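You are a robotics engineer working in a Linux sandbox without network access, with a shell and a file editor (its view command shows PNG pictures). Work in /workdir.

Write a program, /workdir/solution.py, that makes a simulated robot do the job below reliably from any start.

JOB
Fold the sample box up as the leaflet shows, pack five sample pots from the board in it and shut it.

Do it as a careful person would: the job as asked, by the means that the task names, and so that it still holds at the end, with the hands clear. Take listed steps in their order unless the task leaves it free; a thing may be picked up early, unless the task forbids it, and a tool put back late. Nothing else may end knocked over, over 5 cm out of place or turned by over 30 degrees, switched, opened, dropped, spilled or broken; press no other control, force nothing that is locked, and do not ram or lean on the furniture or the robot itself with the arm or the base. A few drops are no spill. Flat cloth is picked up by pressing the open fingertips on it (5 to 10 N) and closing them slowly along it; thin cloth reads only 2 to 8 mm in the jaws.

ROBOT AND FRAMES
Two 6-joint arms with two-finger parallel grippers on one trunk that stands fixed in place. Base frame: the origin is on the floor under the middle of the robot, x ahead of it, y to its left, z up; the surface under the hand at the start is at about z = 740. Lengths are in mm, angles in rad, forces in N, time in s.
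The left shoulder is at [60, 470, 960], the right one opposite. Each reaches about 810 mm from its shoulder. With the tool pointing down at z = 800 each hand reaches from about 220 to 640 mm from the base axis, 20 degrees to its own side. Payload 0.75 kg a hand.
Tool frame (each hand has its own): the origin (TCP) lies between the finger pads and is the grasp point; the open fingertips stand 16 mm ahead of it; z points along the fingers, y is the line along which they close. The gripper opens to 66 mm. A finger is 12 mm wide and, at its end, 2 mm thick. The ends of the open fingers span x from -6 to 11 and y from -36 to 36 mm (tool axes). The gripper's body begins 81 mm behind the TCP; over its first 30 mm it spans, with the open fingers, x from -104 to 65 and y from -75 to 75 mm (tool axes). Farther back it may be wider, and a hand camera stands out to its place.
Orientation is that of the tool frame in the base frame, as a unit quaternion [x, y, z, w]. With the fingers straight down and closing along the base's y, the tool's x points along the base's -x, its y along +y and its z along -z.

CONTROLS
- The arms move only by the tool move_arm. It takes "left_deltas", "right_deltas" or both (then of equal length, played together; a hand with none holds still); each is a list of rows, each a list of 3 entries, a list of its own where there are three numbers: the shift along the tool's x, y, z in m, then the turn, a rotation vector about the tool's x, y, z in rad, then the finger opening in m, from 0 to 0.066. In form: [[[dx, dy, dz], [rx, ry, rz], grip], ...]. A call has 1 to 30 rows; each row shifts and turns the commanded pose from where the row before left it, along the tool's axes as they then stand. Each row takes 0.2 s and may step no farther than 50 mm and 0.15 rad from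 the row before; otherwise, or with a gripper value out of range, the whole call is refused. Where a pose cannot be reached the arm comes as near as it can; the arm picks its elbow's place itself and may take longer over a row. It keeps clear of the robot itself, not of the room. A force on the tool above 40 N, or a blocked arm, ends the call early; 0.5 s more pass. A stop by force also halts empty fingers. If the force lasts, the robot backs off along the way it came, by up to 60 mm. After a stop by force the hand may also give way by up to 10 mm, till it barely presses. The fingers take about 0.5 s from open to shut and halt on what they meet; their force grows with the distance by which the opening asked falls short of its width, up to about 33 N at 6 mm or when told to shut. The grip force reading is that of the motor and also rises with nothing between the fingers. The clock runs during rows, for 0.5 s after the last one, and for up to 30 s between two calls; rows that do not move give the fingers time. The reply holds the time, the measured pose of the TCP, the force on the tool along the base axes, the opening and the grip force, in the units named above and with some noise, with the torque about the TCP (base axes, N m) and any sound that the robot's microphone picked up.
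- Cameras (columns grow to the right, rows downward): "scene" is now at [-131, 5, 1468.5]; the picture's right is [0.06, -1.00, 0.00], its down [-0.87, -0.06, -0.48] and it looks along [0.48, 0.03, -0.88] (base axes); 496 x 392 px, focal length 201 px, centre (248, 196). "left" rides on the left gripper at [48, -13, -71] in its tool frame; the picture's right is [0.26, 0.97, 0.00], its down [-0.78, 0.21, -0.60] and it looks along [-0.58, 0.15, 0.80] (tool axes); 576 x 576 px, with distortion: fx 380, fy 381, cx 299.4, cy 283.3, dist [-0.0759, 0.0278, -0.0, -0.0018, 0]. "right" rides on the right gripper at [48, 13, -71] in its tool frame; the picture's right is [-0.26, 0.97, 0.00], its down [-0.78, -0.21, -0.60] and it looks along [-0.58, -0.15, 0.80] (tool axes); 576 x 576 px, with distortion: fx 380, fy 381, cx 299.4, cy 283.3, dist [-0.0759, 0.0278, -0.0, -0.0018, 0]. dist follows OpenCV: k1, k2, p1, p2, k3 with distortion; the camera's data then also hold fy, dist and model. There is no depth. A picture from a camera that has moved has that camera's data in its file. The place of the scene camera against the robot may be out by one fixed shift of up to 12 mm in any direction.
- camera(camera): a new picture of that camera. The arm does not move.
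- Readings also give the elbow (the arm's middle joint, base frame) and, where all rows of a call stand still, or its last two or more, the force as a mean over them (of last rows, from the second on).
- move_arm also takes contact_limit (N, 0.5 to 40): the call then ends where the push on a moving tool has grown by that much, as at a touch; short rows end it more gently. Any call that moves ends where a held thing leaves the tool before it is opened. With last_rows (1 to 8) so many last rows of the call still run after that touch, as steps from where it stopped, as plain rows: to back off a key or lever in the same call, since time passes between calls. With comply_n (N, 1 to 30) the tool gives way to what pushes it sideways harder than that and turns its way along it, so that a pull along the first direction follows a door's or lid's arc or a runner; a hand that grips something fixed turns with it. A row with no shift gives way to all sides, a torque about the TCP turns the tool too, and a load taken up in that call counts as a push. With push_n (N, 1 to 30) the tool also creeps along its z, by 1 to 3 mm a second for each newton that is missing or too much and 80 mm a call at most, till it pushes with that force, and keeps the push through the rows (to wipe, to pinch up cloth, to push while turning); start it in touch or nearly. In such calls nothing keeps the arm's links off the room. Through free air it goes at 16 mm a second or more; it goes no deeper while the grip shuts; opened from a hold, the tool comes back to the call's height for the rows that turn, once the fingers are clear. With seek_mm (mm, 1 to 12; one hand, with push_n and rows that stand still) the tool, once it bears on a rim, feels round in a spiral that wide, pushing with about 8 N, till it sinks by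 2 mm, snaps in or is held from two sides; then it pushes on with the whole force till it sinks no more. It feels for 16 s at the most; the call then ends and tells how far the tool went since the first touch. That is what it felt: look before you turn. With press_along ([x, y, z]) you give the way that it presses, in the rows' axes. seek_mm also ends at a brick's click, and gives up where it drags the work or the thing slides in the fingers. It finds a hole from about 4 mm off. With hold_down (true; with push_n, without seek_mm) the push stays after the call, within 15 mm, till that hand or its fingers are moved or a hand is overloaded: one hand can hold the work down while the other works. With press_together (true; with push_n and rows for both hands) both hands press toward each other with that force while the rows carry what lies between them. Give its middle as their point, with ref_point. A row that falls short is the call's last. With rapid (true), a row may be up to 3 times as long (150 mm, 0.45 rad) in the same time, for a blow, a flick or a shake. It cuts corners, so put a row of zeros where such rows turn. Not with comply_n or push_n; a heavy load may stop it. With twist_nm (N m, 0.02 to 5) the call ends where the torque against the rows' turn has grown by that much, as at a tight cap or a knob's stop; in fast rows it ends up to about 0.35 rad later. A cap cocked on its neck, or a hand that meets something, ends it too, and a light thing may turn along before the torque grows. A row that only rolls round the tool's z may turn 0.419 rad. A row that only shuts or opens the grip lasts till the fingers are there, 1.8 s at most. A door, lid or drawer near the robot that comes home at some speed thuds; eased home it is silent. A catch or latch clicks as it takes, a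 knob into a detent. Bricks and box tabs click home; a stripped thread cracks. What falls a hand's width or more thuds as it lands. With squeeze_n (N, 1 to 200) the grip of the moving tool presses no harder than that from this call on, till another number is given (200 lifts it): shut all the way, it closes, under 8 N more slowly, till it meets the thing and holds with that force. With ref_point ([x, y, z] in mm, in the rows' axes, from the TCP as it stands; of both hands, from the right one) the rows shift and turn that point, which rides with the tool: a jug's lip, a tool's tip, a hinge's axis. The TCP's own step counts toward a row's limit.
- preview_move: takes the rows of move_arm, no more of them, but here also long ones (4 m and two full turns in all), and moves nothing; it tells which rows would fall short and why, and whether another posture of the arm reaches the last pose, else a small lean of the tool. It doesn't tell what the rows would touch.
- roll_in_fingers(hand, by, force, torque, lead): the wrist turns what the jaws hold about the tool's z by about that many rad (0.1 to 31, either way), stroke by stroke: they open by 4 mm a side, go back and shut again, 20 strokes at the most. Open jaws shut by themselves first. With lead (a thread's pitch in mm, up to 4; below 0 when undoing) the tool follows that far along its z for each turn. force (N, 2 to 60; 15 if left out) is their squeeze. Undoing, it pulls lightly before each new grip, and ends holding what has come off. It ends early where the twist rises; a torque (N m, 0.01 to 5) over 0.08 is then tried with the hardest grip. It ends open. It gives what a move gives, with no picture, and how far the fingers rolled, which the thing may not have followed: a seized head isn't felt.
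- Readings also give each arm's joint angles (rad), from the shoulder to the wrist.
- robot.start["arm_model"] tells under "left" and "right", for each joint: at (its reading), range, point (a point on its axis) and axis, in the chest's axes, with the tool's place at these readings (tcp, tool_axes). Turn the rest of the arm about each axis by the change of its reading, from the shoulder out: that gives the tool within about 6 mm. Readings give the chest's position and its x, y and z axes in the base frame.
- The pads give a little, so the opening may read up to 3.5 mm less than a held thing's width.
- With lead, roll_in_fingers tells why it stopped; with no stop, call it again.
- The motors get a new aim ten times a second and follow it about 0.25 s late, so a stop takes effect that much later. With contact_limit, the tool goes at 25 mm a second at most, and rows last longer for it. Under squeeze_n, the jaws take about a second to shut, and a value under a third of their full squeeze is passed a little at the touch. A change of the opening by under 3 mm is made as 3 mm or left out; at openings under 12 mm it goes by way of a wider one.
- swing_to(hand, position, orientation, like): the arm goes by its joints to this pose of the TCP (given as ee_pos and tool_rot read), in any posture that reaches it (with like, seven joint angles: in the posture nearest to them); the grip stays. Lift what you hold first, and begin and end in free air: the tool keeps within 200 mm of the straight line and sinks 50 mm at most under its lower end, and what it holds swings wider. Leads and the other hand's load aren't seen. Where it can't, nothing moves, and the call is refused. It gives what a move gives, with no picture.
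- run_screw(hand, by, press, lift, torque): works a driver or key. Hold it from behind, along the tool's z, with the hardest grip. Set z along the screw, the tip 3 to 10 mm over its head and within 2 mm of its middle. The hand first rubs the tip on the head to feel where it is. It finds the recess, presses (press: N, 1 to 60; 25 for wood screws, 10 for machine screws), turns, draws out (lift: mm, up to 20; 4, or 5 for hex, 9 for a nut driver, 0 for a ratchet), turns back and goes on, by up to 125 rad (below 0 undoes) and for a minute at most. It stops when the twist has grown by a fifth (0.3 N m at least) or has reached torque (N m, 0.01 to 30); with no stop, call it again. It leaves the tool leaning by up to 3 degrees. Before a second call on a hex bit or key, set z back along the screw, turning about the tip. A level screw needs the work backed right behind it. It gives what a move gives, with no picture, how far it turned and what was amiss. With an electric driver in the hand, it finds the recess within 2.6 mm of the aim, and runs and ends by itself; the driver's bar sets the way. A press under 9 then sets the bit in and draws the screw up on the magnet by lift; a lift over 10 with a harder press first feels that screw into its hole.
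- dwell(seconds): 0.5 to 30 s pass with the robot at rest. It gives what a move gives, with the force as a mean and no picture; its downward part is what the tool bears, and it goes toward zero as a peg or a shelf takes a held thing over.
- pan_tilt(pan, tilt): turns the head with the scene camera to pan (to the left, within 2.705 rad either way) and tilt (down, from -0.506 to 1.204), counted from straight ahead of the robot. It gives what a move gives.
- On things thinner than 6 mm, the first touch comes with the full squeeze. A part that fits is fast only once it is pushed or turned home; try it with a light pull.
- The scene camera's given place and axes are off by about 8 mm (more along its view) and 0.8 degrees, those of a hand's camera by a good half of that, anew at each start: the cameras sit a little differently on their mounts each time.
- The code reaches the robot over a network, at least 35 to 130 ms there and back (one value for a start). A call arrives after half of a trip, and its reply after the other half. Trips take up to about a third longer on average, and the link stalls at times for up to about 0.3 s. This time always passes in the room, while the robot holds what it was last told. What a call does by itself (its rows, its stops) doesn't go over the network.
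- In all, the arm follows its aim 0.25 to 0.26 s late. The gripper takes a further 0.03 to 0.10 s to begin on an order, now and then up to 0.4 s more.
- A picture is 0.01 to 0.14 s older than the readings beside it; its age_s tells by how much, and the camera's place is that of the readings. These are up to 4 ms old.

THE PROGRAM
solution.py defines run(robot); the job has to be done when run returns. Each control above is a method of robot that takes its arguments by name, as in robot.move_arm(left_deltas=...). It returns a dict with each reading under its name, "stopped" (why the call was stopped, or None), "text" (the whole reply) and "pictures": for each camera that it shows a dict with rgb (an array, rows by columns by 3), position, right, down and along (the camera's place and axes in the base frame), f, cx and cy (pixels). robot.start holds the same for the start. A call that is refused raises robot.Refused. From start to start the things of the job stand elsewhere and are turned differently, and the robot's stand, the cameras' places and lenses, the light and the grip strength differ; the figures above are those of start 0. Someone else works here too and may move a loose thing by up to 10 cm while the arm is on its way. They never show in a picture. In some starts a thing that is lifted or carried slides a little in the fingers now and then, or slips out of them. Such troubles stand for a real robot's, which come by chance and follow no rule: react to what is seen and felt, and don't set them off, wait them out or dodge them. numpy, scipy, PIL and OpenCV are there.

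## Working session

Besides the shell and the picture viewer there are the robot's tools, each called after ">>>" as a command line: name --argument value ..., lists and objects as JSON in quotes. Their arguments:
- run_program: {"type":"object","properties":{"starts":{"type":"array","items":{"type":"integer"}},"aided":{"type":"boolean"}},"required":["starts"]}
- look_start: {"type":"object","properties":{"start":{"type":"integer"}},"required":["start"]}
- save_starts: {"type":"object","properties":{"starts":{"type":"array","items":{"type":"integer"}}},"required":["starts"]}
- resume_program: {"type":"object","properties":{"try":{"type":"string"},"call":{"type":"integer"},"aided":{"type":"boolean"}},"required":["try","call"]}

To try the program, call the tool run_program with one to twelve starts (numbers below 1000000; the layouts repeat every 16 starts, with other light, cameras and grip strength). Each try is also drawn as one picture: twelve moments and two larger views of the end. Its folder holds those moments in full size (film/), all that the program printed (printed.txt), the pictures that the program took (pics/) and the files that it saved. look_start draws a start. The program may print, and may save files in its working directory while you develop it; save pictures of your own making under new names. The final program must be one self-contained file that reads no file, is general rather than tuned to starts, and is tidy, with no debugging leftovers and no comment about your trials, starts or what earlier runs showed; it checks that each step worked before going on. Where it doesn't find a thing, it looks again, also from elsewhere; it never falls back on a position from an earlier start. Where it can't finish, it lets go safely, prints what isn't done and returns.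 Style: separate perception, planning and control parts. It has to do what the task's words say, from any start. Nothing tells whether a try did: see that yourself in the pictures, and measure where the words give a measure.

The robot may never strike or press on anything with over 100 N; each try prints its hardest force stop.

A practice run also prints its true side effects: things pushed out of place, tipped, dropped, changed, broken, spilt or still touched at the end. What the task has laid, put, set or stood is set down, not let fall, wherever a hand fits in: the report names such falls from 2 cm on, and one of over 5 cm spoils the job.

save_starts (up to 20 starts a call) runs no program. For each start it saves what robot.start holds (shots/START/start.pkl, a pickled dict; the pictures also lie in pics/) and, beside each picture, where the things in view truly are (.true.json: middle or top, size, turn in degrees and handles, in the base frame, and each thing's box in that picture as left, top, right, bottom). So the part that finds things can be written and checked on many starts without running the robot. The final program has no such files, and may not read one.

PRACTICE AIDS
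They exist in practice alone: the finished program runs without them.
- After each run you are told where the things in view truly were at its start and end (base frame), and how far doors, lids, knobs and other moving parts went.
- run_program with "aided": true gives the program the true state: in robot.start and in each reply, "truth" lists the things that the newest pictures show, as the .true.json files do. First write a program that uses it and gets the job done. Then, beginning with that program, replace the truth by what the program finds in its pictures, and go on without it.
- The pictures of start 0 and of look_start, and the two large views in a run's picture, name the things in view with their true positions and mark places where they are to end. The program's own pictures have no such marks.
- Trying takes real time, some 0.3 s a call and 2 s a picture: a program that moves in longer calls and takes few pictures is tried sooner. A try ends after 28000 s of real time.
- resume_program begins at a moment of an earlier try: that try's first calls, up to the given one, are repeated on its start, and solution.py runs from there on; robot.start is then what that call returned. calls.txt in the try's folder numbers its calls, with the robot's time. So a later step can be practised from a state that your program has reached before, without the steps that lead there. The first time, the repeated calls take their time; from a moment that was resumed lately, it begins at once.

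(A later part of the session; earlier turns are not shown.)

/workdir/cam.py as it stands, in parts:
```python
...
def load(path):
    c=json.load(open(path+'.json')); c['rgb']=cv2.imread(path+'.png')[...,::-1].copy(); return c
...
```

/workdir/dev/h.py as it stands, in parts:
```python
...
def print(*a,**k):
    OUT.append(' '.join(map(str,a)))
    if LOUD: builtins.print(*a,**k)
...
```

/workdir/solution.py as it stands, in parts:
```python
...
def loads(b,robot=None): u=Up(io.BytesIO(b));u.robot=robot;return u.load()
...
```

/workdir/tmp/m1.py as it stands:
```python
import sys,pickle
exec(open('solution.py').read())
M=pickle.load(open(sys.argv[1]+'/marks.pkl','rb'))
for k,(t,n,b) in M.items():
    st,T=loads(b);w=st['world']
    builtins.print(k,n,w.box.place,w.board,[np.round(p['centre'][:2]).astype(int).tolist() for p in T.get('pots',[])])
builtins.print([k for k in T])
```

```bash
cd /workdir; cat src/b_vision.py | sed -n 270,530p; cat final.py ed.py
```

```text
    """One thing in one view: where its edges should show, and where edges do show nearby."""

    def __init__(self, view, shape, screens=()):
        self.view, self.shape, self.screens = view, shape, screens

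    def visible(self):
        edges = self.shape.edges(self.view)
        points, frame = edges.placed(self.shape.frames(self.view)).points, self.view.frame()
        local = frame.into(points)
        seen = local[:, 2] > 20
        if not isinstance(self.shape, Fingers):
            seen &= ~self.view.blind[self.view.index(self.view.project(local))]
        for solid in self.screens:
            seen &= ~solid.hides(frame.origin, points)
        return edges[seen]

    def pixels(self, offset=0.0):
        points = self.edges.placed(self.shape.frames(self.view)).points
        return self.view.project(self.view.frame().into(points + offset))

    def measure(self, reach):
        self.edges = self.visible()
        placed, pixels = self.edges.placed(self.shape.frames(self.view)), self.pixels()
        self.normals = unit(self.pixels(placed.along) - pixels)[:, ::-1] * (1, -1)
        self.normals *= np.sign(((self.pixels(placed.outward) - pixels) * self.normals).sum(-1) + 1e-9)[:, None]
        self.found, self.weights = pixels, np.zeros(len(pixels))
        if not len(pixels):
            return
        steps = np.arange(-reach - 1.5, reach + 1.6, 0.5)
        line = (pixels[:, None] + steps[:, None] * self.normals[:, None]).astype(np.float32)
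        tones = cv2.remap(self.view.tones, line, None, cv2.INTER_LINEAR, borderMode=cv2.BORDER_REPLICATE)
        strength, steps = edge_strength(tones[:, :-4] - tones[:, 4:], self.edges.tone[:, None]), steps[2:-2]
        best = np.argmax((strength * np.exp(-0.5 * (steps / reach) ** 2))[:, 1:-1], axis=1) + 1
        before, peak, after = (strength[np.arange(len(best)), best + k] for k in (-1, 0, 1))
        between = np.clip((before - after) / np.minimum(before + after - 2 * peak, -1e-6) / 2, -1, 1)
        self.found = pixels + (steps[best] + between / 2)[:, None] * self.normals
        self.weights = np.clip(2 * peak / CLEAR_EDGE - 0.3, 0, 1)

    def misses(self):
        return ((self.found - self.pixels()) * self.normals).sum(-1)

    def agreement(self):
        """For each visible point of an edge, how far the picture bears it out."""
        self.measure(4)
        return self.weights * (np.abs(self.misses()) < 2.2)


def adjust(sightings, unknowns, reaches):
    """Changes the unknowns, given as (values, expected values, doubts), until the models' edges lie on the pictures'."""
    free = [(values, i, mean, doubt) for values, means, doubts in unknowns
            for i, (mean, doubt) in enumerate(zip(np.broadcast_to(means, len(values)).tolist(), doubts)) if doubt > 0]
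    for reach in reaches:
        for sighting in sightings:
            sighting.measure(reach)
        misses, weights = np.concatenate([s.misses() for s in sightings]), np.concatenate([s.weights for s in sightings])
        slopes = np.zeros((len(misses), len(free)))
        for column, (values, i, _, doubt) in enumerate(free):
            values[i] += doubt / 100
            slopes[:, column] = 100 * (misses - np.concatenate([s.misses() for s in sightings]))
            values[i] -= doubt / 100
        astray, step = np.array([(mean - values[i]) / doubt for values, i, mean, doubt in free]), np.zeros(len(free))
        for _ in range(8):
            trust = slopes.T * weights / (1 + ((misses - slopes @ step) / (reach / 4)) ** 2) / 4
            step = np.linalg.solve(trust @ slopes + np.eye(len(free)), trust @ misses + astray)
        for (values, i, _, doubt), change in zip(free, step):
            values[i] += change * doubt


def grid(*axes):
    return np.stack(np.meshgrid(*axes, indexing='ij'), -1).reshape(-1, len(axes))


def around(middle, reach, step):
    return middle + step * np.arange(-round(reach / step), round(reach / step) + 1)


def rate_places(view, shape, places, slack, count=110):
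    """How well the picture shows the thing at each of many places (x, y, yaw), give or take the slack."""
    edges = shape.edges(view).placed(shape.frames(view))
    edges = edges[np.unique(np.linspace(0, len(edges) - 1, count).astype(int))]
    home, camera = on_table(shape.values[:3]), view.frame()
    pairs = [home.into(edges.points + way * slack * edges.outward) for way in (-1, 1)]
    ratings = []
    for some in np.array_split(places, len(places) // 2000 + 1):
        rots, origins = np.swapaxes(turn(2, some[:, 2]), 1, 2), vectors(some[:, :1], some[:, 1:2], TABLE_Z)
        ratings.append(view.match(*(camera.into(points @ rots + origins) for points in pairs), edges.tone))
    return np.concatenate(ratings)


def search(view, shape, places, step, yaw_step):
    """Puts the thing at the best of these places, which lie a step apart; tells how well it shows there."""
    ratings = rate_places(view, shape, places, step)
    best = places[np.argsort(ratings)[-40:]]
    finer = (best[:, None] + grid(*[around(0, s / 2, s / 4) for s in (step, step, yaw_step)])).reshape(-1, 3)
    ratings = rate_places(view, shape, finer, max(step / 2, 3.0), 300)
    shape.values[:3] = finer[np.argmax(ratings)]
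    return ratings.max()


def align(view, shape, reach):
    """Turns a hand's view by up to so many degrees, till the thing shows where it is held to be."""
    edges = Sighting(view, shape).visible().placed(shape.frames(view))
    camera, hand = view.frame(), view.carrier()
    turns = grid(around(0, reach, 0.8), around(0, reach, 0.8), around(0, reach, 2.0))
    rots = Rotation.from_rotvec(turns, degrees=True).as_matrix()
    slack = 0.014 * np.linalg.norm(edges.points - camera.origin, axis=1, keepdims=True)
    ratings = view.match(*(camera.into(edges.points + way * slack * edges.outward) @ rots for way in (-1, 1)), edges.tone)
    rot = view.mounted.rot @ rots[np.argmax(ratings)] @ view.mounted.rot.T
    pivot = hand.into(camera.origin)
    view.nudge[:] = np.r_[pivot - rot @ pivot, np.degrees(to_rotvec(rot))]
    view.blind = view.find_blind()


def match_view(view, shape, screens):
    """Finds how far a hand is from where it reads, from a thing of known place; tells how well the thing then shows."""
    align(view, shape, 7)
    sighting = Sighting(view, shape, screens)
    adjust([sighting], [(view.nudge, 0, (25, 25, 25, 4, 4, 4))], (12, 8, 5, 3))
    return sighting.agreement().mean()


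def find_mount(view):
    """From the sight of its own fingers, finds where a hand's camera sits."""
    fingers, mount = Fingers([]), view.calibrations[view.camera].mount
    sighting = Sighting(view, fingers)
    mount[:] = 0
    sighting.measure(1)
    shifts = grid(around(0, 13, 1), around(0, 12, 1), around(0, 14, 2))
    pixels = view.project(view.mounted.into(sighting.edges.points) - shifts[:, None])
    tones = cv2.GaussianBlur(view.tones, (0, 0), 1.5)
    change = tones[view.index(pixels - 3 * sighting.normals)] - tones[view.index(pixels + 3 * sighting.normals)]
    mount[:3] = shifts[np.argmax(np.minimum(edge_strength(change, UNKNOWN), 0.4).mean(-1))]
    adjust([sighting], [(mount, 0, MOUNT_DOUBT[view.camera])], (8, 5, 3))
    return sighting.agreement().mean()


def calibrate(views, shape):
    """Finds the errors of the arms and cameras, together with the place of the box, from several views of it."""
    calibrations, sightings = views[0].calibrations, [Sighting(view, shape) for view in views]
    unknowns = [(shape.values, shape.values, (30, 30, 10))]
    for camera in sorted({view.camera for view in views}):
        unknowns.append((calibrations[camera].mount, 0, MOUNT_DOUBT[camera]))
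        if camera in HANDS:
            unknowns += [(calibrations[camera].joints, 0, JOINT_DOUBT), (calibrations[camera].shift, 0, (1.5, 1.5, 1.5))]
    for view in views:
        if view.camera in HANDS:
            sightings.append(Sighting(view, Fingers([])))
            unknowns.append((view.nudge, 0, POSE_DOUBT))
    adjust(sightings, unknowns, (5, 4, 3))
    return [s.agreement().mean() for s in sightings]


def find_blank(view):
    shape = BoxShape(Box(400, 0, 0))
    search(view, shape, grid(np.arange(190, 680, 14.0), np.arange(-480, 560, 14.0), np.arange(-180, 180, 6.0)), 14, 6)
    sighting = Sighting(view, shape)
    adjust([sighting], [(shape.values, shape.values, (30, 30, 10))], (3, 2))
    return shape if sighting.agreement().sum() > 130 else None


def find_pots(view, middle, reach, foot, least=0.45):
    """The pots that stand at this height near a place, the clearest first."""
    eye = view.frame().origin
    step = max(2.0, np.linalg.norm(eye - vectors(*middle, TABLE_Z)) / 250)
    places = grid(around(middle[0], reach[0], step), around(middle[1], reach[1], step), [0.0])
    ratings = rate_places(view, PotShape([*middle, 0, foot]), places, 2 + step / 2)
    pots = []
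    while ratings.max() > least and len(pots) < 2 * POT_COUNT:
        pot = PotShape([*places[np.argmax(ratings)], foot])
        adjust([Sighting(view, pot)], [(pot.values, pot.values, (5, 5))], (4, 3))
        ratings[np.linalg.norm(places[:, :2] - pot.values[:2], axis=1) < 1.7 * POT_RADIUS] = -1
        pots.append(vectors(*pot.values[:2], TABLE_Z + foot))
    return pots


def board_shape(place):
    corners = vectors(*(np.array([(-1, -1), (1, -1), (1, 1), (-1, 1)]) * BOARD_HALF[:2]).T, 2 * BOARD_HALF[2])
    return Shape(place, Edges.of_outline(corners, 5, BOARD_TONE))


def find_board(view, pots):
    middle = np.median(pots, axis=0)
    shape = board_shape([*middle[:2], 0])
    places = grid(around(middle[0], 60, 6), around(middle[1], 60, 6), np.arange(0, 180, 3.0))
    inside = np.abs(rotate(turn(2, -places[:, 2:]), np.array(pots) - vectors(places[:, :1], places[:, 1:2], 0)))
    carried = (inside[..., :2] < np.array(BOARD_HALF[:2]) - POT_RADIUS / 2).all(-1).sum(-1)
    search(view, shape, places[carried == carried.max()], 6, 3)
    adjust([Sighting(view, shape, map(pot_solid, pots))], [(shape.values, shape.values, (4, 4, 2))], (2,))
    return shape.values


def refind_board(view, place):
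    """The board stays where it was unless it shows clearly better somewhere near."""
    shape = board_shape(place)
    before = search(view, shape, np.array([place]), 6, 3)
    after = search(view, shape, grid(around(place[0], 114, 6), around(place[1], 114, 6), around(place[2], 30, 3)), 6, 3)
    return shape.values if after > before + 0.1 else place


def find_leaflet(view):
    """The place of the leaflet, which faces the robot, or None."""
    shape = Shape([600, 400, -90], Edges.of_outline(LEAFLET_SHEET, 8, WHITE_TONE))
    places = grid(np.arange(300, 950, 16.0), np.arange(-800, 800, 16.0), np.arange(-150, -29, 5.0))
    if search(view, shape, places, 16, 5) < 0.4:
        return None
    adjust([Sighting(view, shape)], [(shape.values, shape.values, (10, 10, 4))], (3, 2))
    return shape.values


def find_world(view, box):
    """The things around the blank, or None if the pots on their board do not show."""
    pots = find_pots(view, *SEARCHED, 2 * BOARD_HALF[2], 0.5)[:POT_COUNT]
    return World(box, find_board(view, pots), find_leaflet(view), pots) if len(pots) > 2 else None


def fit_box(view, box, screens, reaches=(12, 8, 5, 3), in_doubt=()):
    """Fits a box that is nearly right to a view, and tells how well the view bears it out, from 0 to 1."""
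    shape = BoxShape(box, in_doubt)
    sighting = Sighting(view, shape, screens)
    doubts = [6, 6, 2] + [4 * (angle > 10) for angle in box.angles.values()]
    adjust([sighting], [(shape.values, shape.values.copy(), doubts), (view.nudge, 0, POSE_DOUBT)], reaches)
    agreement = sighting.agreement()
    weights = 1 + sighting.edges.tone.any(-1)
    return shape.box, (weights * agreement).sum() / (weights.sum() + 20)


def find_box(view, box, screens, reach, sweep, in_doubt=()):
    """Looks for the box, in the shape that it is held to have, within so many mm and degrees of its last place."""
    shape = BoxShape(box, in_doubt)
    step = np.linalg.norm(view.frame().origin - box.frame.origin) / 60
    yaw_step = step / 2.5
    search(view, shape, grid(around(box.x, reach, step), around(box.y, reach, step), around(box.yaw, sweep, yaw_step)), step, yaw_step)
    return fit_box(view, shape.box, screens, (6, 4, 3), in_doubt)


def find_angles(sights, screens, in_doubt):
    """The angles of the panels in doubt, from views that are each given with the box as it was found in them.

    Each panel hangs on the one before it. The first two are looked for together."""
    def support(angles):
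        total = 0.0
        for view, box in sights:
            sighting = Sighting(view, BoxShape(box.bent(angles), in_doubt[len(angles):]), screens)
            agreement = sighting.agreement()
            total += (agreement[np.array([in_doubt[0] in lineage(name) for name in PANELS])[sighting.edges.part]] - 0.6).sum()
        return total

    found = {}
    for names in filter(None, (in_doubt[:2], in_doubt[2:])):
        tried = grid(*(np.arange(0, 112, min(2.0 + len(names), 300 / PANELS[name].length)) for name in names))
        found = max(({**found, **dict(zip(names, angles))} for angles in tried), key=support)
    return found
import re
s=''.join(open(f'src/{n}.py').read() for n in ('a_base','b_vision','c_plan','d_control','e_job'))
s='\n'.join(l for l in s.split('\n') if not re.match(r'\s*(self\.(note|mark|mark_before)\(|pinched = )',l))
open('solution.py','w').write(s)
compile(s,'solution.py','exec')
print(len(s.split('\n')),'lines; long:',sum(len(l)>132 for l in s.split('\n')))
def sub(f,a,b,n=1):
    f={'A':'src/a_base.py','B':'src/b_vision.py','C':'src/c_plan.py','D':'src/d_control.py','J':'src/e_job.py','H':'dev/h.py'}.get(f,f)
    s=open(f).read(); assert s.count(a)>=1,(f,a); assert n==0 or s.count(a)==1,('many',f,a); open(f,'w').write(s.replace(a,b))
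def between(f,a,b,new):
    f={'A':'src/a_base.py','B':'src/b_vision.py','C':'src/c_plan.py','D':'src/d_control.py','J':'src/e_job.py','H':'dev/h.py'}.get(f,f)
    s=open(f).read(); assert s.count(a)==1,(f,a,s.count(a)); i=s.index(a); j=s.index(b,i+1); open(f,'w').write(s[:i]+new+s[j:])
```

```bash
cd /workdir; for s in 21 31; do echo "#### $s"; awk '/before back wall/{p=1} p' runs/107_start$s/out.txt | cut -c1-200 | head -40; done
```

```text
#### 21
== before back wall call 462 t 1213 395,109,1 
   the wing is no 2.2 | 395,109,1 WT:87 IW:92 LLW:90
   the wing has l 2.5 | 398,110,1 WT:92 IW:87 LID:74 LBE:84 LLW:92
   fit 479 l 54 0.56 [-3.3 -3.5  0.8] BW:+25 LID:-32 LF:+19
   fit 482 s 130.0 0.78 [-3.9 -0.9 -0.2] BW:+34 LID:-32 LF:+14 LLW:+12
   fit 485 l 54 0.63 [-4.   0.5  0.7] BW:+31 LID:-32 RLW:+10 LF:+14 LLW:+11
   seen 41.3 2.0 | 398,107,0 BW:10 LID:34 LF:51 LBE:80 LLW:89
== back wall call 485 t 1283 398,107,0 
   fit 488 l 54 0.63 [-3.7  0.6  0.7] BW:+31 LID:-32 RLW:+9 LF:+14 LLW:+10
   stock 5 0 | 398,107,0 
   station [379.3 107.6   0.7] | 398,107,0 
   fit 496 l 0 0.58 [-6.   1.4  0.6] BW:+31 LID:-32 LF:+15 LLW:+11
   fit 496 l 40 0.48 [-3.7 -1.5 -1.6] BW:+31 LID:-32 LF:+15 LLW:+11
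   the wall is no 2.0 | 397,107,0 
   fit 503 l 54 0.62 [-2.2  0.4  0.4] BW:+31 LID:-32 LF:+13 LLW:+8
== before pots call 503 t 1319 386,107,1 
  carry left [238. -70. 749.] [435. 136. 743.] 15 lean 0.0
   pot [-1.1  1.4  0. ] | 386,107,1 
   the pot is not 40.5 | 386,107,1 
   STOP 509 move_arm stopped in row 5 (left hand): the held thing left the tool; the commanded pose is now the 
   TROUBLE the left hand was stopped: stopped in row 5 (left hand): the held thing left the tool; the commanded pose is now the measured one | 386,107,1 
   fit 515 l 54 0.61 [-2.7  0.7  0.5] BW:+31 LID:-32 LF:+14 LLW:+10
   found | 386,107,1 
   fit 518 l 54 0.62 [-3.9  0.1  0.6] BW:+31 LID:-32 RLW:+9 LF:+14 LLW:+11
   stock 5 0 | 386,107,1 
== before pots' call 521 t 1355 386,107,1 
  carry left [239. -72. 749.] [433. 136. 743.] 15 lean 0.0
   pot [-1.4  1.4  0. ] | 386,107,1 
   the pot is not 39.0 | 386,107,1 
   fit 531 l 0 0.53 [-5.   2.7  0.4] FW:-11 WT:-8 BW:+31 LID:-32 LF:+15 LLW:+11
   fit 531 l 40 0.55 [-4.9  2.6  0.4] BW:+31 LID:-32 LF:+15 LLW:+11
   the pot has sl 39.0 | 386,107,1 
   stands [-1.9  3.9  0. ] | 386,107,1 
== pot call 535 t 1384 386,107,1 
  carry left [330. -70. 749.] [434.  84. 743.] 15 lean 12.0
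   pot [-3.9 -0.3  0. ] | 386,107,1 
   the pot is not 39.5 | 386,107,1 
   fit 544 l 0 0.56 [-5.6 -1.1  0.7] BW:+31 LID:-32 LF:+15 LLW:+11
   fit 544 l 40 0.24 [ 31.1 -27.4  -0.4] BW:+31 LID:-32 LF:+15 LLW:+11
   the pot has sl 39.5 | 386,107,1 
#### 31
== before back wall call 469 t 1231 355,129,-32 
   fit 474 l 0 0.60 [-4.5  1.7  0.3] WT:+7 IW:-6
   fit 474 l 40 0.62 [-4.1  1.4  0.4] WT:+7 IW:-6
   the wing is no 2.3 | 355,130,-32 LLW:89
   the wing has l 2.6 | 358,136,-30 WT:90 IW:89 LID:82 LBE:83 LLW:93
   fit 486 l 54 0.66 [-4.3 -0.2  0.1] BW:+33 LID:-36 LF:+23 LLW:+12
   seen 41.3 2.0 | 360,137,-31 BW:8 LID:38 LF:41 LBE:77 LLW:90
== back wall call 486 t 1286 360,137,-31 
   fit 489 l 54 0.64 [-5.2  0.5  0.2] BW:+33 LID:-36 LF:+23 LLW:+9
   stock 5 0 | 360,137,-31 
   station [354.8 122.5 -30.8] | 360,137,-31 
   fit 498 l 0 0.66 [-5.9 -1.5  0. ] BW:+33 LID:-36 LF:+25 LLW:+10
   the wall is no 2.0 | 360,137,-31 
   fit 505 l 54 0.69 [-5.1 -0.   0.3] BW:+34 LID:-36 LF:+27 LLW:+8
== before pots call 505 t 1321 362,123,-31 
  carry right [463. -86. 749.] [357. 123. 743.] 10 lean 34.0
   pot [ 1.6 -0.6  0. ] | 362,123,-31 
   the pot is not 40.3 | 362,123,-31 
   fit 515 r 0 0.53 [-3.9  0.8  0.3] BW:+33 LID:-36 LF:+27 LLW:+10
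   fit 515 r 40 0.50 [-3.4  3.9 -0.9] BW:+33 LID:-36 LF:+26 LLW:+10
   the pot has sl 40.3 | 362,123,-31 
   stands [-1.1 -0.8  0. ] | 362,123,-31 
== pot call 519 t 1351 362,123,-31 
  carry right [ 417. -156.  749.] [270.   0. 740.] 19 lean 0.0
   pot [ 2. -3.  0.] | 362,123,-31 
   the pot is not 39.4 | 362,123,-31 
   the pot has sl 39.4 | 362,123,-31 
   stands [1.3 1.3 0. ] | 362,123,-31 
== pot' call 530 t 1372 362,123,-31 
  carry left [271.   1. 740.] [327. 174. 743.] 20 lean 0.0
   pot [0.5 1.2 0. ] | 362,123,-31 
   the pot is not 39.4 | 362,123,-31 
   fit 540 l 0 0.64 [-6.2  3.7  0.4] BW:+33 LID:-36 LF:+25 LLW:+10
   the pot has sl 39.4 | 362,123,-31 
   stands [-0.3 -0.   0. ] | 362,123,-31 
== pot'' call 544 t 1399 362,123,-31 
  carry right [550. -94. 749.] [270.   0. 740.] 13 lean 24.0
   pot [ 4.2 -0.8  0. ] | 362,123,-31 
   the pot is not 39.7 | 362,123,-31 
   the pot has sl 39.7 | 362,123,-31 
```

```bash
cd /workdir; for d in runs/107_start*; do echo "#### $d"; grep -B1 -A8 "== before back wall" $d/out.txt | grep -E "plan|the wing|seen|before back|TROUBLE" | cut -c1-160; done
```

```text
#### runs/107_start17
  plan back wall left 10 0.0
== before back wall call 449 t 1202 337,105,-32 
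   the wing is no 2.2 | 337,106,-32 WT:86 IW:93 LLW:89
   the wing has l 2.4 | 336,105,-32 WT:90 IW:89 LID:15 LF:51 LLW:91
   seen 40.6 2.0 | 336,104,-32 BW:41 LID:3 LF:53
#### runs/107_start18
#### runs/107_start19
  plan back wall left 9 0.0
== before back wall call 573 t 1521 356,132,-19 
   the wing is no 2.2 | 356,134,-18 LLW:88
   the wing has l 2.2 | 356,135,-18 LID:10 LF:61 LLW:91
   seen 40.3 2.0 | 356,135,-18 BW:43 LID:0 LBE:85 LLW:88
#### runs/107_start21
  plan back wall left 8 0.0
== before back wall call 462 t 1213 395,109,1 
   the wing is no 2.2 | 395,109,1 WT:87 IW:92 LLW:90
   the wing has l 2.5 | 398,110,1 WT:92 IW:87 LID:74 LBE:84 LLW:92
   seen 41.3 2.0 | 398,107,0 BW:10 LID:34 LF:51 LBE:80 LLW:89
#### runs/107_start22
  plan back wall left 20 0.0
== before back wall call 415 t 1079 326,151,4 
   the wing is no 2.2 | 327,152,4 WT:85 IW:94 RLW:89
   the wing has l 2.3 | 329,153,3 WT:90 IW:89 LID:8 LF:60
   seen 41.2 2.0 | 328,152,3 RBE:86 BW:43 LID:0 RLW:90
#### runs/107_start23
  plan back wall left 9 0.0
== before back wall call 391 t 1035 379,145,-22 
   the wing is no 2.2 | 379,145,-22 RLW:90
   the wing has l 2.2 | 380,145,-22 WT:87 IW:92 LID:8 RLW:87 LF:60
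   seen 38.7 2.0 | 379,144,-22 RS:89 RBE:85 BW:41 LID:0 RLW:91 LF:58
#### runs/107_start26
  plan back wall left 12 0.0
== before back wall call 572 t 1532 331,95,-33 
   the wing is no 2.2 | 331,97,-33 LLW:90
   the wing has l 2.2 | 332,97,-33 BW:90 LID:14 LF:40 LBE:90
   seen 40.5 2.0 | 332,97,-33 BW:42 LID:0 LF:50 LBE:86
#### runs/107_start27
  plan back wall left 10 0.0
== before back wall call 589 t 1568 298,165,-3 
   the wing is no 2.2 | 298,165,-3 RLW:91
   the wing has l 2.2 | 299,165,-4 LID:11 RLW:88 LF:63
   seen 41.0 2.0 | 299,166,-3 BW:42 LID:0 RLW:91
#### runs/107_start28
  plan back wall left 8 0.0
== before back wall call 391 t 1077 402,239,26 
   the wing is no 2.3 | 403,240,26 WT:87 IW:92 RLW:91
   the wing has l 2.3 | 407,238,24 RBE:89 WT:91 IW:88 LID:16 RLW:88 LF:60
   seen 42.3 2.0 | 400,240,28 RBE:86 BW:36 LID:6 RLW:91 LBE:85
#### runs/107_start29
#### runs/107_start30
  plan back wall left 12 0.0
== before back wall call 437 t 1153 377,108,-37 
   the wing is no 2.2 | 377,110,-36 LLW:90
   the wing has l 2.4 | 377,111,-36 LID:12 LF:52
   seen 39.4 2.0 | 377,111,-36 BW:41 LID:0
#### runs/107_start31
  plan back wall left 10 0.0
== before back wall call 469 t 1231 355,129,-32 
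   the wing is no 2.3 | 355,130,-32 LLW:89
   the wing has l 2.6 | 358,136,-30 WT:90 IW:89 LID:82 LBE:83 LLW:93
   seen 41.3 2.0 | 360,137,-31 BW:8 LID:38 LF:41 LBE:77 LLW:90
```

```bash
cd /workdir; ls runs/107_start21/pics | sed -n '1,400p' | awk -F_ '$1>455 && $1<490' | tr '\n' ' '; ls runs/107_start21/film; sed -n 462,485p runs/107_start21/log.txt
```

```text
457_left.json 457_left.png 461_left.json 461_left.png 469_left.json 469_left.png 473_left.json 473_left.png 476_left.json 476_left.png 479_scene.json 479_scene.png 482_left.json 482_left.png 489_left.json 489_left.png 00_0s.png
01_97s.png
02_155s.png
03_309s.png
04_614s.png
05_798s.png
06_1093s.png
07_1275s.png
08_1566s.png
09_1931s.png
10_2098s.png
11_2247s.png
462 camera  0
463 move_arm l [330.5 291.  891.1] F[ 3. -2. -1.] g39.5 29
464 move_arm l [295.5 319.1 852.9] F[ 4. -3. -1.] g39.5 11
465 move_arm r [433.7  41.8 879.5] F[-4. -5. -0.] g0.0 27
466 dwell  0
467 camera  0
468 move_arm r [433.7  40.6 823.3] F[0. 1. 1.] g0.0 3
469 move_arm r [433.8  41.8 813.4] F[-0. -1.  8.] g0.0 4
470 move_arm r [433.9  41.3 812.9] F[ 4.  7. 21.] g0.0 2
471 move_arm l [294.1 322.4 780.1] F[ 3. -1.  4.] g2.2 8
472 move_arm l [302.3 137.7 881.9] F[-4. 10.  1.] g2.5 26
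473 dwell  0
474 move_arm l [298.  224.  936.4] F[ 0. -0. -3.] g33.5 20
475 move_arm r [434.   40.2 879.7] F[ 0.  2. -2.] g0.0 7
476 move_arm r [ 261.4 -463.9 1040.4] F[3. 0. 2.] g0.0 26
477 move_arm l [ 389.7   99.9 1051.8] F[ 1. -0. -1.] g65.5 10
478 dwell  0
479 camera  0
480 move_arm l [ 212.1  598.9 1047.7] F[3. 2. 0.] g65.5 23
481 dwell  0
482 camera  0
483 move_arm l [ 383.7  220.  1042.8] F[-6.  5. -2.] g65.5 28
484 dwell  0
485 camera  0
```

```bash
cd /workdir; python - <<'E'
import cv2,numpy as np
a=[cv2.imread(f'runs/107_start21/pics/{n}.png') for n in ('461_left','469_left','473_left','476_left','482_left')]
f=cv2.imread('runs/107_start21/film/07_1275s.png');print(f.shape)
a=[cv2.resize(x,(500,500)) for x in a]+[cv2.resize(f,(500,500))]
cv2.imwrite('tmp/a.png',np.vstack([np.hstack(a[:3]),np.hstack(a[3:])]))
E
grep -E "BW|LID" runs/107_start21/out.txt | head -8 | cut -c1-200; grep -c "left the tool" runs/107_start*/out.txt
```

```text
(400, 640, 3)
   the wing has l 2.5 | 398,110,1 WT:92 IW:87 LID:74 LBE:84 LLW:92
   fit 479 l 54 0.56 [-3.3 -3.5  0.8] BW:+25 LID:-32 LF:+19
   fit 482 s 130.0 0.78 [-3.9 -0.9 -0.2] BW:+34 LID:-32 LF:+14 LLW:+12
   fit 485 l 54 0.63 [-4.   0.5  0.7] BW:+31 LID:-32 RLW:+10 LF:+14 LLW:+11
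   seen 41.3 2.0 | 398,107,0 BW:10 LID:34 LF:51 LBE:80 LLW:89
   fit 488 l 54 0.63 [-3.7  0.6  0.7] BW:+31 LID:-32 RLW:+9 LF:+14 LLW:+10
   fit 496 l 0 0.58 [-6.   1.4  0.6] BW:+31 LID:-32 LF:+15 LLW:+11
   fit 496 l 40 0.48 [-3.7 -1.5 -1.6] BW:+31 LID:-32 LF:+15 LLW:+11
runs/107_start17/out.txt:1
runs/107_start18/out.txt:0
runs/107_start19/out.txt:1
runs/107_start21/out.txt:2
runs/107_start22/out.txt:0
runs/107_start23/out.txt:1
runs/107_start26/out.txt:4
runs/107_start27/out.txt:2
runs/107_start28/out.txt:1
runs/107_start29/out.txt:0
runs/107_start30/out.txt:1
runs/107_start31/out.txt:0
```

View /workdir/tmp/a.png

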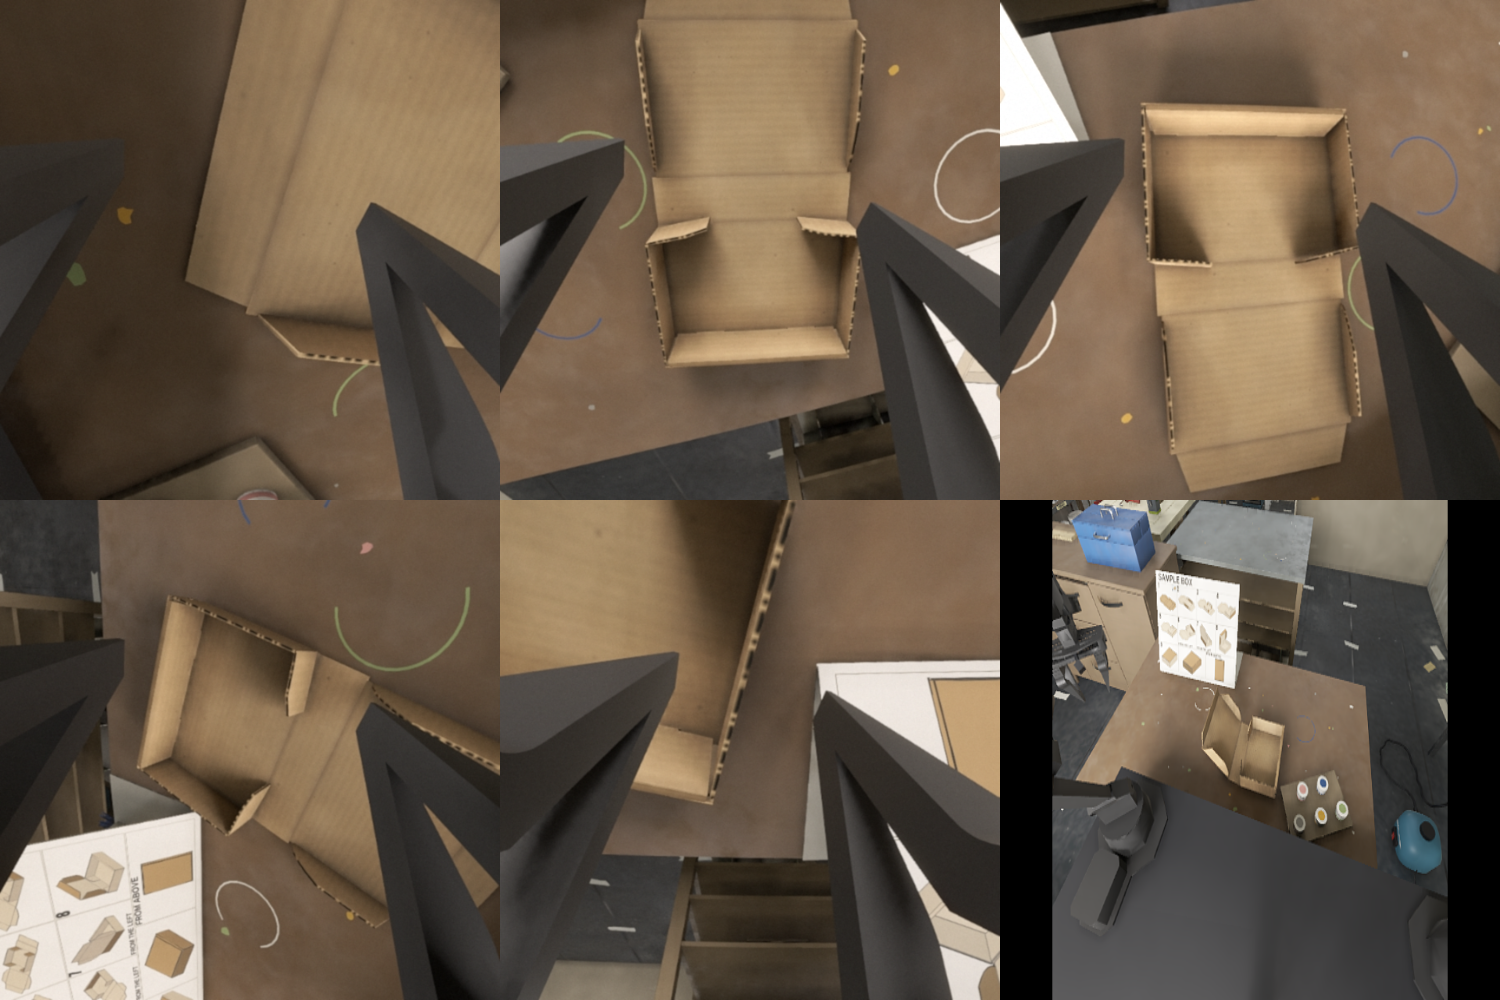

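```bash
cd /workdir; echo "#### 30"; awk '/before lid call/{p=1} p' runs/107_start30/out.txt | cut -c1-200 | head -36; echo "#### 29"; awk '/== front wall call/{p=1} p' runs/107_start29/out.txt | cut -c1-200 | head -24
```

```text
#### 30
== before lid call 575 t 1471 377,111,19 
   fit 578 r 0 0.69 [1.2 4.3 0.7] LF:+12 LLW:+10
   fit 581 l 0 0.63 [-0.1  0.4  0.4] IW:-8 LF:+14 LLW:+10
   swept | 377,111,19 RBE:90 BW:90 LID:61 LF:57
   around [-7.9 -4.6 -0.2] | 377,111,19 
   take [7.5 5.  0.2] | 377,111,19 LID:65 LF:63
   push [-7.9 -6.7  2.9] | 379,113,20 BW:87 LID:73 LF:87
   tuck [ 1.5 -1.1 13.2] | 379,113,20 LID:77
   STOP 589 move_arm stopped in row 4 (right hand): the held thing left the tool; the commanded pose is now the
   slip [7.2 6.6 4.9] | 375,106,19 BW:90 LID:73 LF:83
   press [-3.7 -2.2 16.3] | 376,108,20 LID:82 LF:58 LBE:90
   fit 602 l 54 0.51 [-12.9  22.9   0. ] RS:+6 BW:+39 LID:+39 RLW:-11 LF:+33
   fit 605 s 130.0 0.64 [-5.8 16.9 -2.2] FW:+8 WT:+6 BW:+36 LID:+39 RLW:-11 LF:+33
   fit 608 l 54 0.73 [-4.7 -7.4 -0.4] WT:+6 BW:+40 LID:+37 RLW:-11 LF:+33
   seen 91.9 0.0 90.0 | 375,106,19 RBE:86 BW:52 LID:50 LBE:88
   TROUBLE the lid may not have stayed | 375,106,19 
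   fit 611 l 54 0.63 [ 0.9 11.6 -0. ] WT:+6 BW:+38 LID:+40 RLW:-11 LF:+33
   fit 615 l 54 0.63 [0.6 6.2 0. ] WT:+8 IW:-8 BW:+38 LID:+40 RLW:-11 LF:+33 LBE:-6
   fit 618 l 54 0.73 [1.1 3.4 0.2] IW:-7 BW:+38 LID:+40 RLW:-11 LF:+33 LFE:+7
   found 52.0 50.0 21.0 | 375,106,19 
  plan lid left 14 5.6
== before lid' call 618 t 1580 375,106,19 
   fit 622 r 0 0.66 [0.9 4.1 0.4] RLW:-10 LF:-36
   fit 625 l 0 0.71 [-1.1  2.8  0.3] RLW:-11 LF:-36
      625 camera  0
      626 move_arm r [409.    9.  776.5] F[-4. -4.  2.] g34.6 7
      627 move_arm l [380.  151.6 892.7] F[-2.  2.  5.] g65.9 30
   STOP 627 move_arm stopped in row 30 (left hand): the force on the tool passed its limit at 40 N (the reading
   TROUBLE the left hand was stopped: stopped in row 30 (left hand): the force on the tool passed its limit at 40 N (the readings are from after the stop); the commanded pose is now the measured one |
   fit 635 l 54 0.68 [-0.6 11.1 -0.3] RLW:-11 LF:-36
   fit 639 l 54 0.46 [-3.1 20.3 -4.5] RLW:-11 LF:-36
   fit 642 l 54 0.66 [ 1.   6.6 -0.1] WT:+7 IW:-7 RLW:-11 LF:-36
   fit 645 l 54 0.48 [-1.3 26.9 -7.9] RLW:-11 LF:-36
   fit 648 l 54 0.74 [ 2.5  1.3 -0.4] IW:-9 RLW:-11 LF:-36
   found 100.0 0.0 30.0 | 384,100,21 RS:91 RBE:88 BW:50 LID:48 RLW:101
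   station [ 386.5  101.3 -339.4] | 384,100,21 
#### 29
== front wall call 369 t 968 331,201,119 
   station [463.3 273.3  94. ] | 331,201,119 
   fit 375 l 0 0.63 [ 0.4 -0.4 -0. ] IW:-10
   the wall is no 2.0 | 328,207,120 
   fit 383 l 54 0.84 [-0.3 -4.7 -0.8] WT:+7 IW:-11
  plan left lid wing left 16 3.2
== before left lid wing call 383 t 1004 462,279,95 
   fit 386 l 0 0.76 [-1.8 -5.  -0.4] WT:+6 IW:-8
   seat -0.2 | 462,279,95 
   rock 2.8 -7.3 324.0 29.3 | 462,281,94 LLW:3
   rock 8.0 -10.5 324.0 22.9 | 463,281,94 
   rock 8.0 -9.2 324.0 26.4 | 463,281,94 LLW:5
   rock 6.8 -6.2 324.0 4.4 | 465,285,92 LLW:24
   the flap is no 0.0 | 464,285,92 
   TROUBLE the flap is not between the fingers | 464,285,92 
   fit 413 l 54 0.81 [ 0.3 -5.6 -0.4] WT:+6 IW:-11 LLW:-24
   fit 417 l 54 0.82 [-3.2 -4.1 -0.4] WT:+7 IW:-9 LLW:-24
   fit 420 l 54 0.85 [-1.7 -4.6 -0.2] IW:-9 LLW:-24
   found 12.0 | 464,285,92 
  plan left lid wing left 14 5.95
== before left lid wing' call 420 t 1103 464,285,92 
   fit 423 l 0 0.74 [-1.6 -5.7 -0.3] IW:-9 LLW:-7
   TROUBLE the left hand has not come down where it should | 464,285,92 
   fit 429 l 54 0.83 [-3.5 -4.3 -0.4] WT:+7 IW:-9 LLW:-12
```

```bash
cd /workdir; awk '/== front wall call/{p=1} p' runs/107_start29/out.txt | cut -c1-200 | sed -n 25,75p; grep -E "^== survey|station" runs/107_start29/out.txt; python tmp/m1.py runs/107_start29 2>&1 | tail -5 | cut -c1-300
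```

```text
   fit 433 l 54 0.79 [-0.2 -5.5 -0.4] WT:+7 IW:-11 LLW:-12
   fit 436 l 54 0.86 [-1.7 -4.4 -0.1] IW:-9 LLW:-12
   found 30.0 | 464,285,92 
  plan right lid wing left 14 5.95
== before right lid wing call 436 t 1137 464,285,92 
   fit 439 l 0 0.84 [-0.4 -4.1 -0.3] IW:-10 LLW:+6
   TROUBLE the left hand does not press where it should | 464,285,92 
   fit 446 l 54 0.83 [-3.4 -5.3 -0. ] WT:+7 IW:-9
   fit 450 l 54 0.78 [ 0.6 -6.8 -0.2] WT:+7 IW:-11 LLW:+7
   fit 453 l 54 0.87 [-1.8 -5.6  0.1] IW:-9
   found 6.0 | 464,285,92 
  plan right lid wing left 9 3.2
== before right lid wing' call 453 t 1172 464,285,92 
   fit 456 l 0 0.84 [-0.6 -4.2 -0.2] IW:-11 LLW:+6
   TROUBLE the left hand does not press where it should | 464,285,92 
   fit 463 l 54 0.83 [-3.8 -5.1 -0. ] WT:+7 IW:-9
   fit 467 l 54 0.77 [ 0.4 -6.5 -0.2] WT:+7 IW:-11 LLW:+7
   fit 470 l 54 0.86 [-1.6 -5.8  0.1] IW:-9
   found 9.0 | 464,285,92 
   station [582.4 249.2  92.1] | 464,285,92 
   fit 476 l 0 0.81 [-1.1 -2.1 -0.2] IW:-9 RLW:+8 LLW:+6
   the wall is no 0.0 | 464,285,92 
   TROUBLE the wall is not between the fingers | 464,285,92 
   fit 482 l 54 0.82 [-3.1 -4.5 -0.2] WT:+7 IW:-9 RLW:+8
   found | 464,285,92 
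   station [580.9 250.5  91.8] | 464,285,92 
   fit 488 l 0 0.74 [-2.  -2.7 -0.1] IW:-9 RLW:+8 LLW:+6
   the wall is no 0.0 | 464,285,92 
   TROUBLE the wall is not between the fingers | 464,285,92 
   fit 494 l 54 0.82 [-3.3 -4.4 -0.2] WT:+7 IW:-9 RLW:+8
   found | 464,285,92 
   station [580.7 250.6  91.8] | 464,285,92 
   fit 500 l 0 0.76 [-1.  -0.3 -0.2] IW:-9 RLW:+8 LLW:+6
   the wall is no 0.0 | 464,285,92 
   TROUBLE the wall is not between the fingers | 464,285,92 
   fit 506 l 54 0.82 [-2.8 -4.5 -0.2] WT:+7 IW:-10 RLW:+8
   found | 464,285,92 
   station [581.2 250.5  91.8] | 464,285,92 
   fit 512 l 0 0.79 [ 0.8 -2.5 -0.2] IW:-10 RLW:+8 LLW:+6
   the wall is no 0.0 | 464,285,92 
   TROUBLE the wall is not between the fingers | 464,285,92 
   fit 518 l 54 0.82 [-2.7 -4.5 -0.2] WT:+7 IW:-10 RLW:+8
   found | 464,285,92 
   station [581.3 250.5  91.8] | 464,285,92 
   fit 524 l 0 0.79 [-0.3 -2.7 -0.2] IW:-10 RLW:+8 LLW:+6
   the wall is no 0.0 | 464,285,92 
   TROUBLE the wall is not between the fingers | 464,285,92 
   fit 530 l 54 0.82 [-2.7 -4.6 -0.2] WT:+7 IW:-10 RLW:+8
   found | 464,285,92 
   station [581.3 250.4  91.8] | 464,285,92 
   fit 536 l 0 0.76 [ 0.3 -2.5 -0.1] IW:-10 RLW:+8 LLW:+6
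== survey call 38 t 101 304,293,-96 
   station [343.5 265.3 -96.5] | 304,293,-96 
   station [ 442.8  215.4 -101.2] | 341,265,-96 
   station [334.1 165.6 114.2] | 444,215,-110 
   station [327.2 190.2 119. ] | 344,178,114 LS:87
   station [329.2 197.4 118.8] | 331,201,119 
   station [463.3 273.3  94. ] | 331,201,119 
   station [582.4 249.2  92.1] | 464,285,92 
   station [580.9 250.5  91.8] | 464,285,92 
   station [580.7 250.6  91.8] | 464,285,92 
   station [581.2 250.5  91.8] | 464,285,92 
   station [581.3 250.5  91.8] | 464,285,92 
   station [581.3 250.4  91.8] | 464,285,92 
   station [580.9 250.7  91.8] | 464,285,92 
   station [580.5 250.6  91.8] | 464,285,92 
before left lid wing 383 [461.7 274.3  94.2] [ 322.7 -102.3  152.7] [[363, -121], [325, -196], [402, -45], [311, -46], [273, -122]]
before left lid wing' 420 [462.3 280.4  91.8] [ 322.7 -102.3  152.7] [[363, -121], [325, -196], [402, -45], [311, -46], [273, -122]]
before right lid wing 436 [462.3 280.6  91.9] [ 322.7 -102.3  152.7] [[363, -121], [325, -196], [402, -45], [311, -46], [273, -122]]
before right lid wing' 453 [462.2 279.4  92.1] [ 322.7 -102.3  152.7] [[363, -121], [325, -196], [402, -45], [311, -46], [273, -122]]
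['pots', 'sample box', 'sample pot', 'inside', 'back wall', 'right side', 'right back ear', 'board', 'front wall', 'lid', 'right lid wing', 'left side', 'left back ear', 'left front ear', 'box leaflet', 'right front ear', 'wall top', 'inner wall', 'left lid wing', 'lid flap']
```

View /workdir/runs/107_start29/film.png

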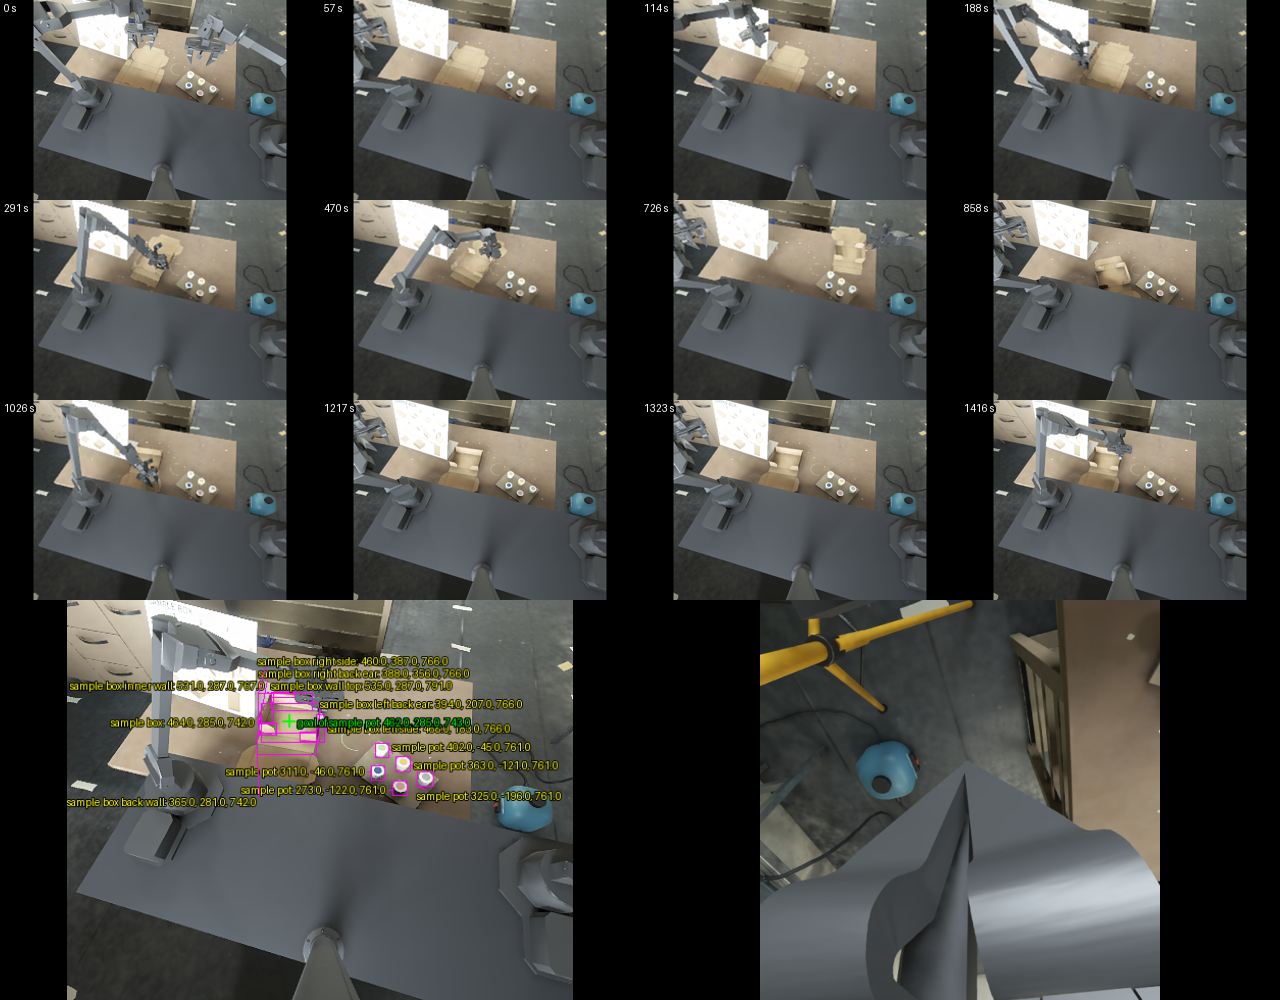

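```bash
cd /workdir; cat tmp/m1.py; cat > tmp/m3.py <<'E'
import sys,builtins
exec(open('solution.py').read())
for d in sys.argv[1:]:
    M=pickle.load(open(d+'/marks.pkl','rb'))
    L=[];R=[]
    for k,(t,n,b) in M.items():
        st,T=loads(b);c=st['rig'].calibration
        L.append(c['left'].shift[2]);R.append(c['right'].shift[2])
    builtins.print(d[-7:],'L',' '.join(f'{x:.0f}' for x in L),'| R',' '.join(f'{x:.0f}' for i,x in enumerate(R) if i==0 or x!=R[i-1]))
E
python tmp/m3.py runs/107_start*; sed -n 384,412p runs/107_start29/log.txt
```

```text
import sys,pickle
exec(open('solution.py').read())
M=pickle.load(open(sys.argv[1]+'/marks.pkl','rb'))
for k,(t,n,b) in M.items():
    st,T=loads(b);w=st['world']
    builtins.print(k,n,w.box.place,w.board,[np.round(p['centre'][:2]).astype(int).tolist() for p in T.get('pots',[])])
builtins.print([k for k in T])
start17 L 0 -0 0 0 -0 -0 -0 -0 0 0 0 0 1 1 1 1 1 1 0 1 1 0 0 0 0 0 0 0 0 0 0 0 0 0 0 0 0 0 0 0 0 0 0 | R 0 1 1 0
start18 L 0 0 1 | R 0
start19 L -0 -0 0 0 0 0 0 0 -0 -0 0 0 1 1 1 1 1 1 0 0 0 0 1 1 1 1 1 1 0 0 0 0 0 0 0 0 0 0 0 0 0 0 0 | R 1 1 1 1 1 1 1
start21 L -0 -0 -0 -0 -0 -0 -0 -0 -0 -0 -1 -1 -1 -1 -1 -1 -1 -1 -0 -0 -1 -1 -0 -0 -0 -0 -1 -1 -1 -1 -1 -1 -1 -1 -1 -1 -1 -1 -1 -1 -1 -1 -1 -1 -1 -1 -1 -1 | R 0 1 1
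start22 L -0 -1 -1 -1 -1 -1 -1 -1 -1 -1 -1 -1 -1 -1 -1 -1 -1 -1 -1 -1 -1 -1 -1 -1 -1 -1 -1 -1 -1 -1 -1 -1 -1 -1 -1 -1 -1 -1 -1 -1 -1 | R 0 0 -0
start23 L 1 1 1 1 0 0 0 0 0 0 1 1 1 1 1 1 1 1 1 1 1 2 2 2 2 2 2 2 2 2 2 2 2 2 2 2 2 2 2 2 | R -0 -0 -1 -0
start26 L 0 -0 -0 -0 -0 -0 -0 -1 -1 -1 -1 -1 -1 -0 -0 -0 -0 -0 -0 -1 -1 -1 -1 -1 -1 -1 -1 -1 -1 -2 -2 -2 -2 -2 -2 -2 -2 -2 -2 -2 -2 -2 -2 -2 -2 | R -0 0 0 -1 -1 -0 -1 2
start27 L 0 -0 -0 -0 0 0 -0 -0 -0 -0 0 0 -0 -0 -0 -0 -0 -0 -0 -0 -0 -0 -0 0 0 0 0 -0 -0 -0 -0 -0 -0 -0 -0 -0 -0 -0 -0 -0 -0 -0 -0 | R 0 -1 -1 -1 -1 1
start28 L 1 1 2 2 3 3 3 3 3 3 4 4 4 4 4 4 4 4 3 3 3 3 3 3 3 3 3 3 3 3 3 3 3 3 3 3 3 3 3 3 | R 0 -0 0
start29 L 1 2 1 1 2 2 2 2 2 2 2 2 2 2 2 2 2 2 2 2 2 2 2 | R -0 -1
start30 L 0 0 1 1 2 2 2 2 2 2 2 2 2 2 2 2 2 2 2 2 2 2 1 1 2 2 2 2 2 2 2 2 2 2 2 2 2 2 2 2 2 2 | R 1 -0 0
start31 L 0 0 0 0 0 0 0 0 0 0 0 0 1 1 1 1 1 1 0 0 0 0 0 0 0 0 -0 -0 -0 -0 -0 -0 -0 -0 -0 -0 -0 -0 -0 -0 -0 -0 -0 -0 -0 -0 -0 -0 -0 -0 -0 | R -0 -1 1
384 move_arm l [271.9 136.2 833.3] F[-2.  3.  0.] g66.0 30
385 dwell  0
386 camera  0
387 move_arm l [268.5 140.2 764.1] F[ 3. -4. -3.] g66.0 7
388 move_arm l [268.4 141.1 757.7] F[-1.  2.  9.] g65.7 4
389 move_arm l [268.6 140.7 757.6] F[-3.  4. 18.] g65.0 2
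390 move_arm l [268.3 142.1 757.6] F[ 2. -2.  7.] g66.0 3
391 move_arm l [268.4 149.8 756.3] F[ 2. -7. 15.] g49.5 8
392 move_arm l [263.  165.9 768.4] F[-1. -0. 27.] g42.2 18
393 dwell  0
394 move_arm l [269.6 146.7 758.1] F[-4.  7. 18.] g64.7 15
395 move_arm l [269.7 148.8 756.2] F[ 2. -7. 15.] g57.4 8
396 move_arm l [263.8 163.9 770.2] F[ 1. -5. 26.] g47.5 18
397 dwell  0
398 move_arm l [270.7 146.2 758.2] F[-4.  9. 19.] g66.0 15
399 move_arm l [270.  150.1 756.4] F[ 2. -6. 16.] g56.1 8
400 move_arm l [264.1 165.5 769.8] F[ 2. -3. 26.] g46.9 18
401 dwell  0
402 move_arm l [270.7 147.5 758.4] F[-4.  9. 20.] g66.0 15
403 move_arm l [269.8 155.  756.5] F[ 1. -2. 14.] g48.8 9
404 move_arm l [263.9 171.9 770.2] F[ 0. -1. 31.] g43.6 20
405 dwell  0
406 move_arm l [275.9 134.7 772.9] F[-2.  3.  1.] g66.0 17
407 move_arm l [280.8 126.1 786.7] F[0. 0. 1.] g36.3 8
408 move_arm l [278.3 137.  792.5] F[ 2. -6. -2.] g0.0 11
409 move_arm l [292.8 115.6 896.4] F[ 0. -1. -2.] g18.5 12
410 move_arm l [ 424.9  313.7 1007.6] F[ 4. -1.  1.] g66.0 29
411 move_arm l [ 427.2  353.7 1018.4] F[3. 0. 1.] g66.0 5
412 dwell  0
```

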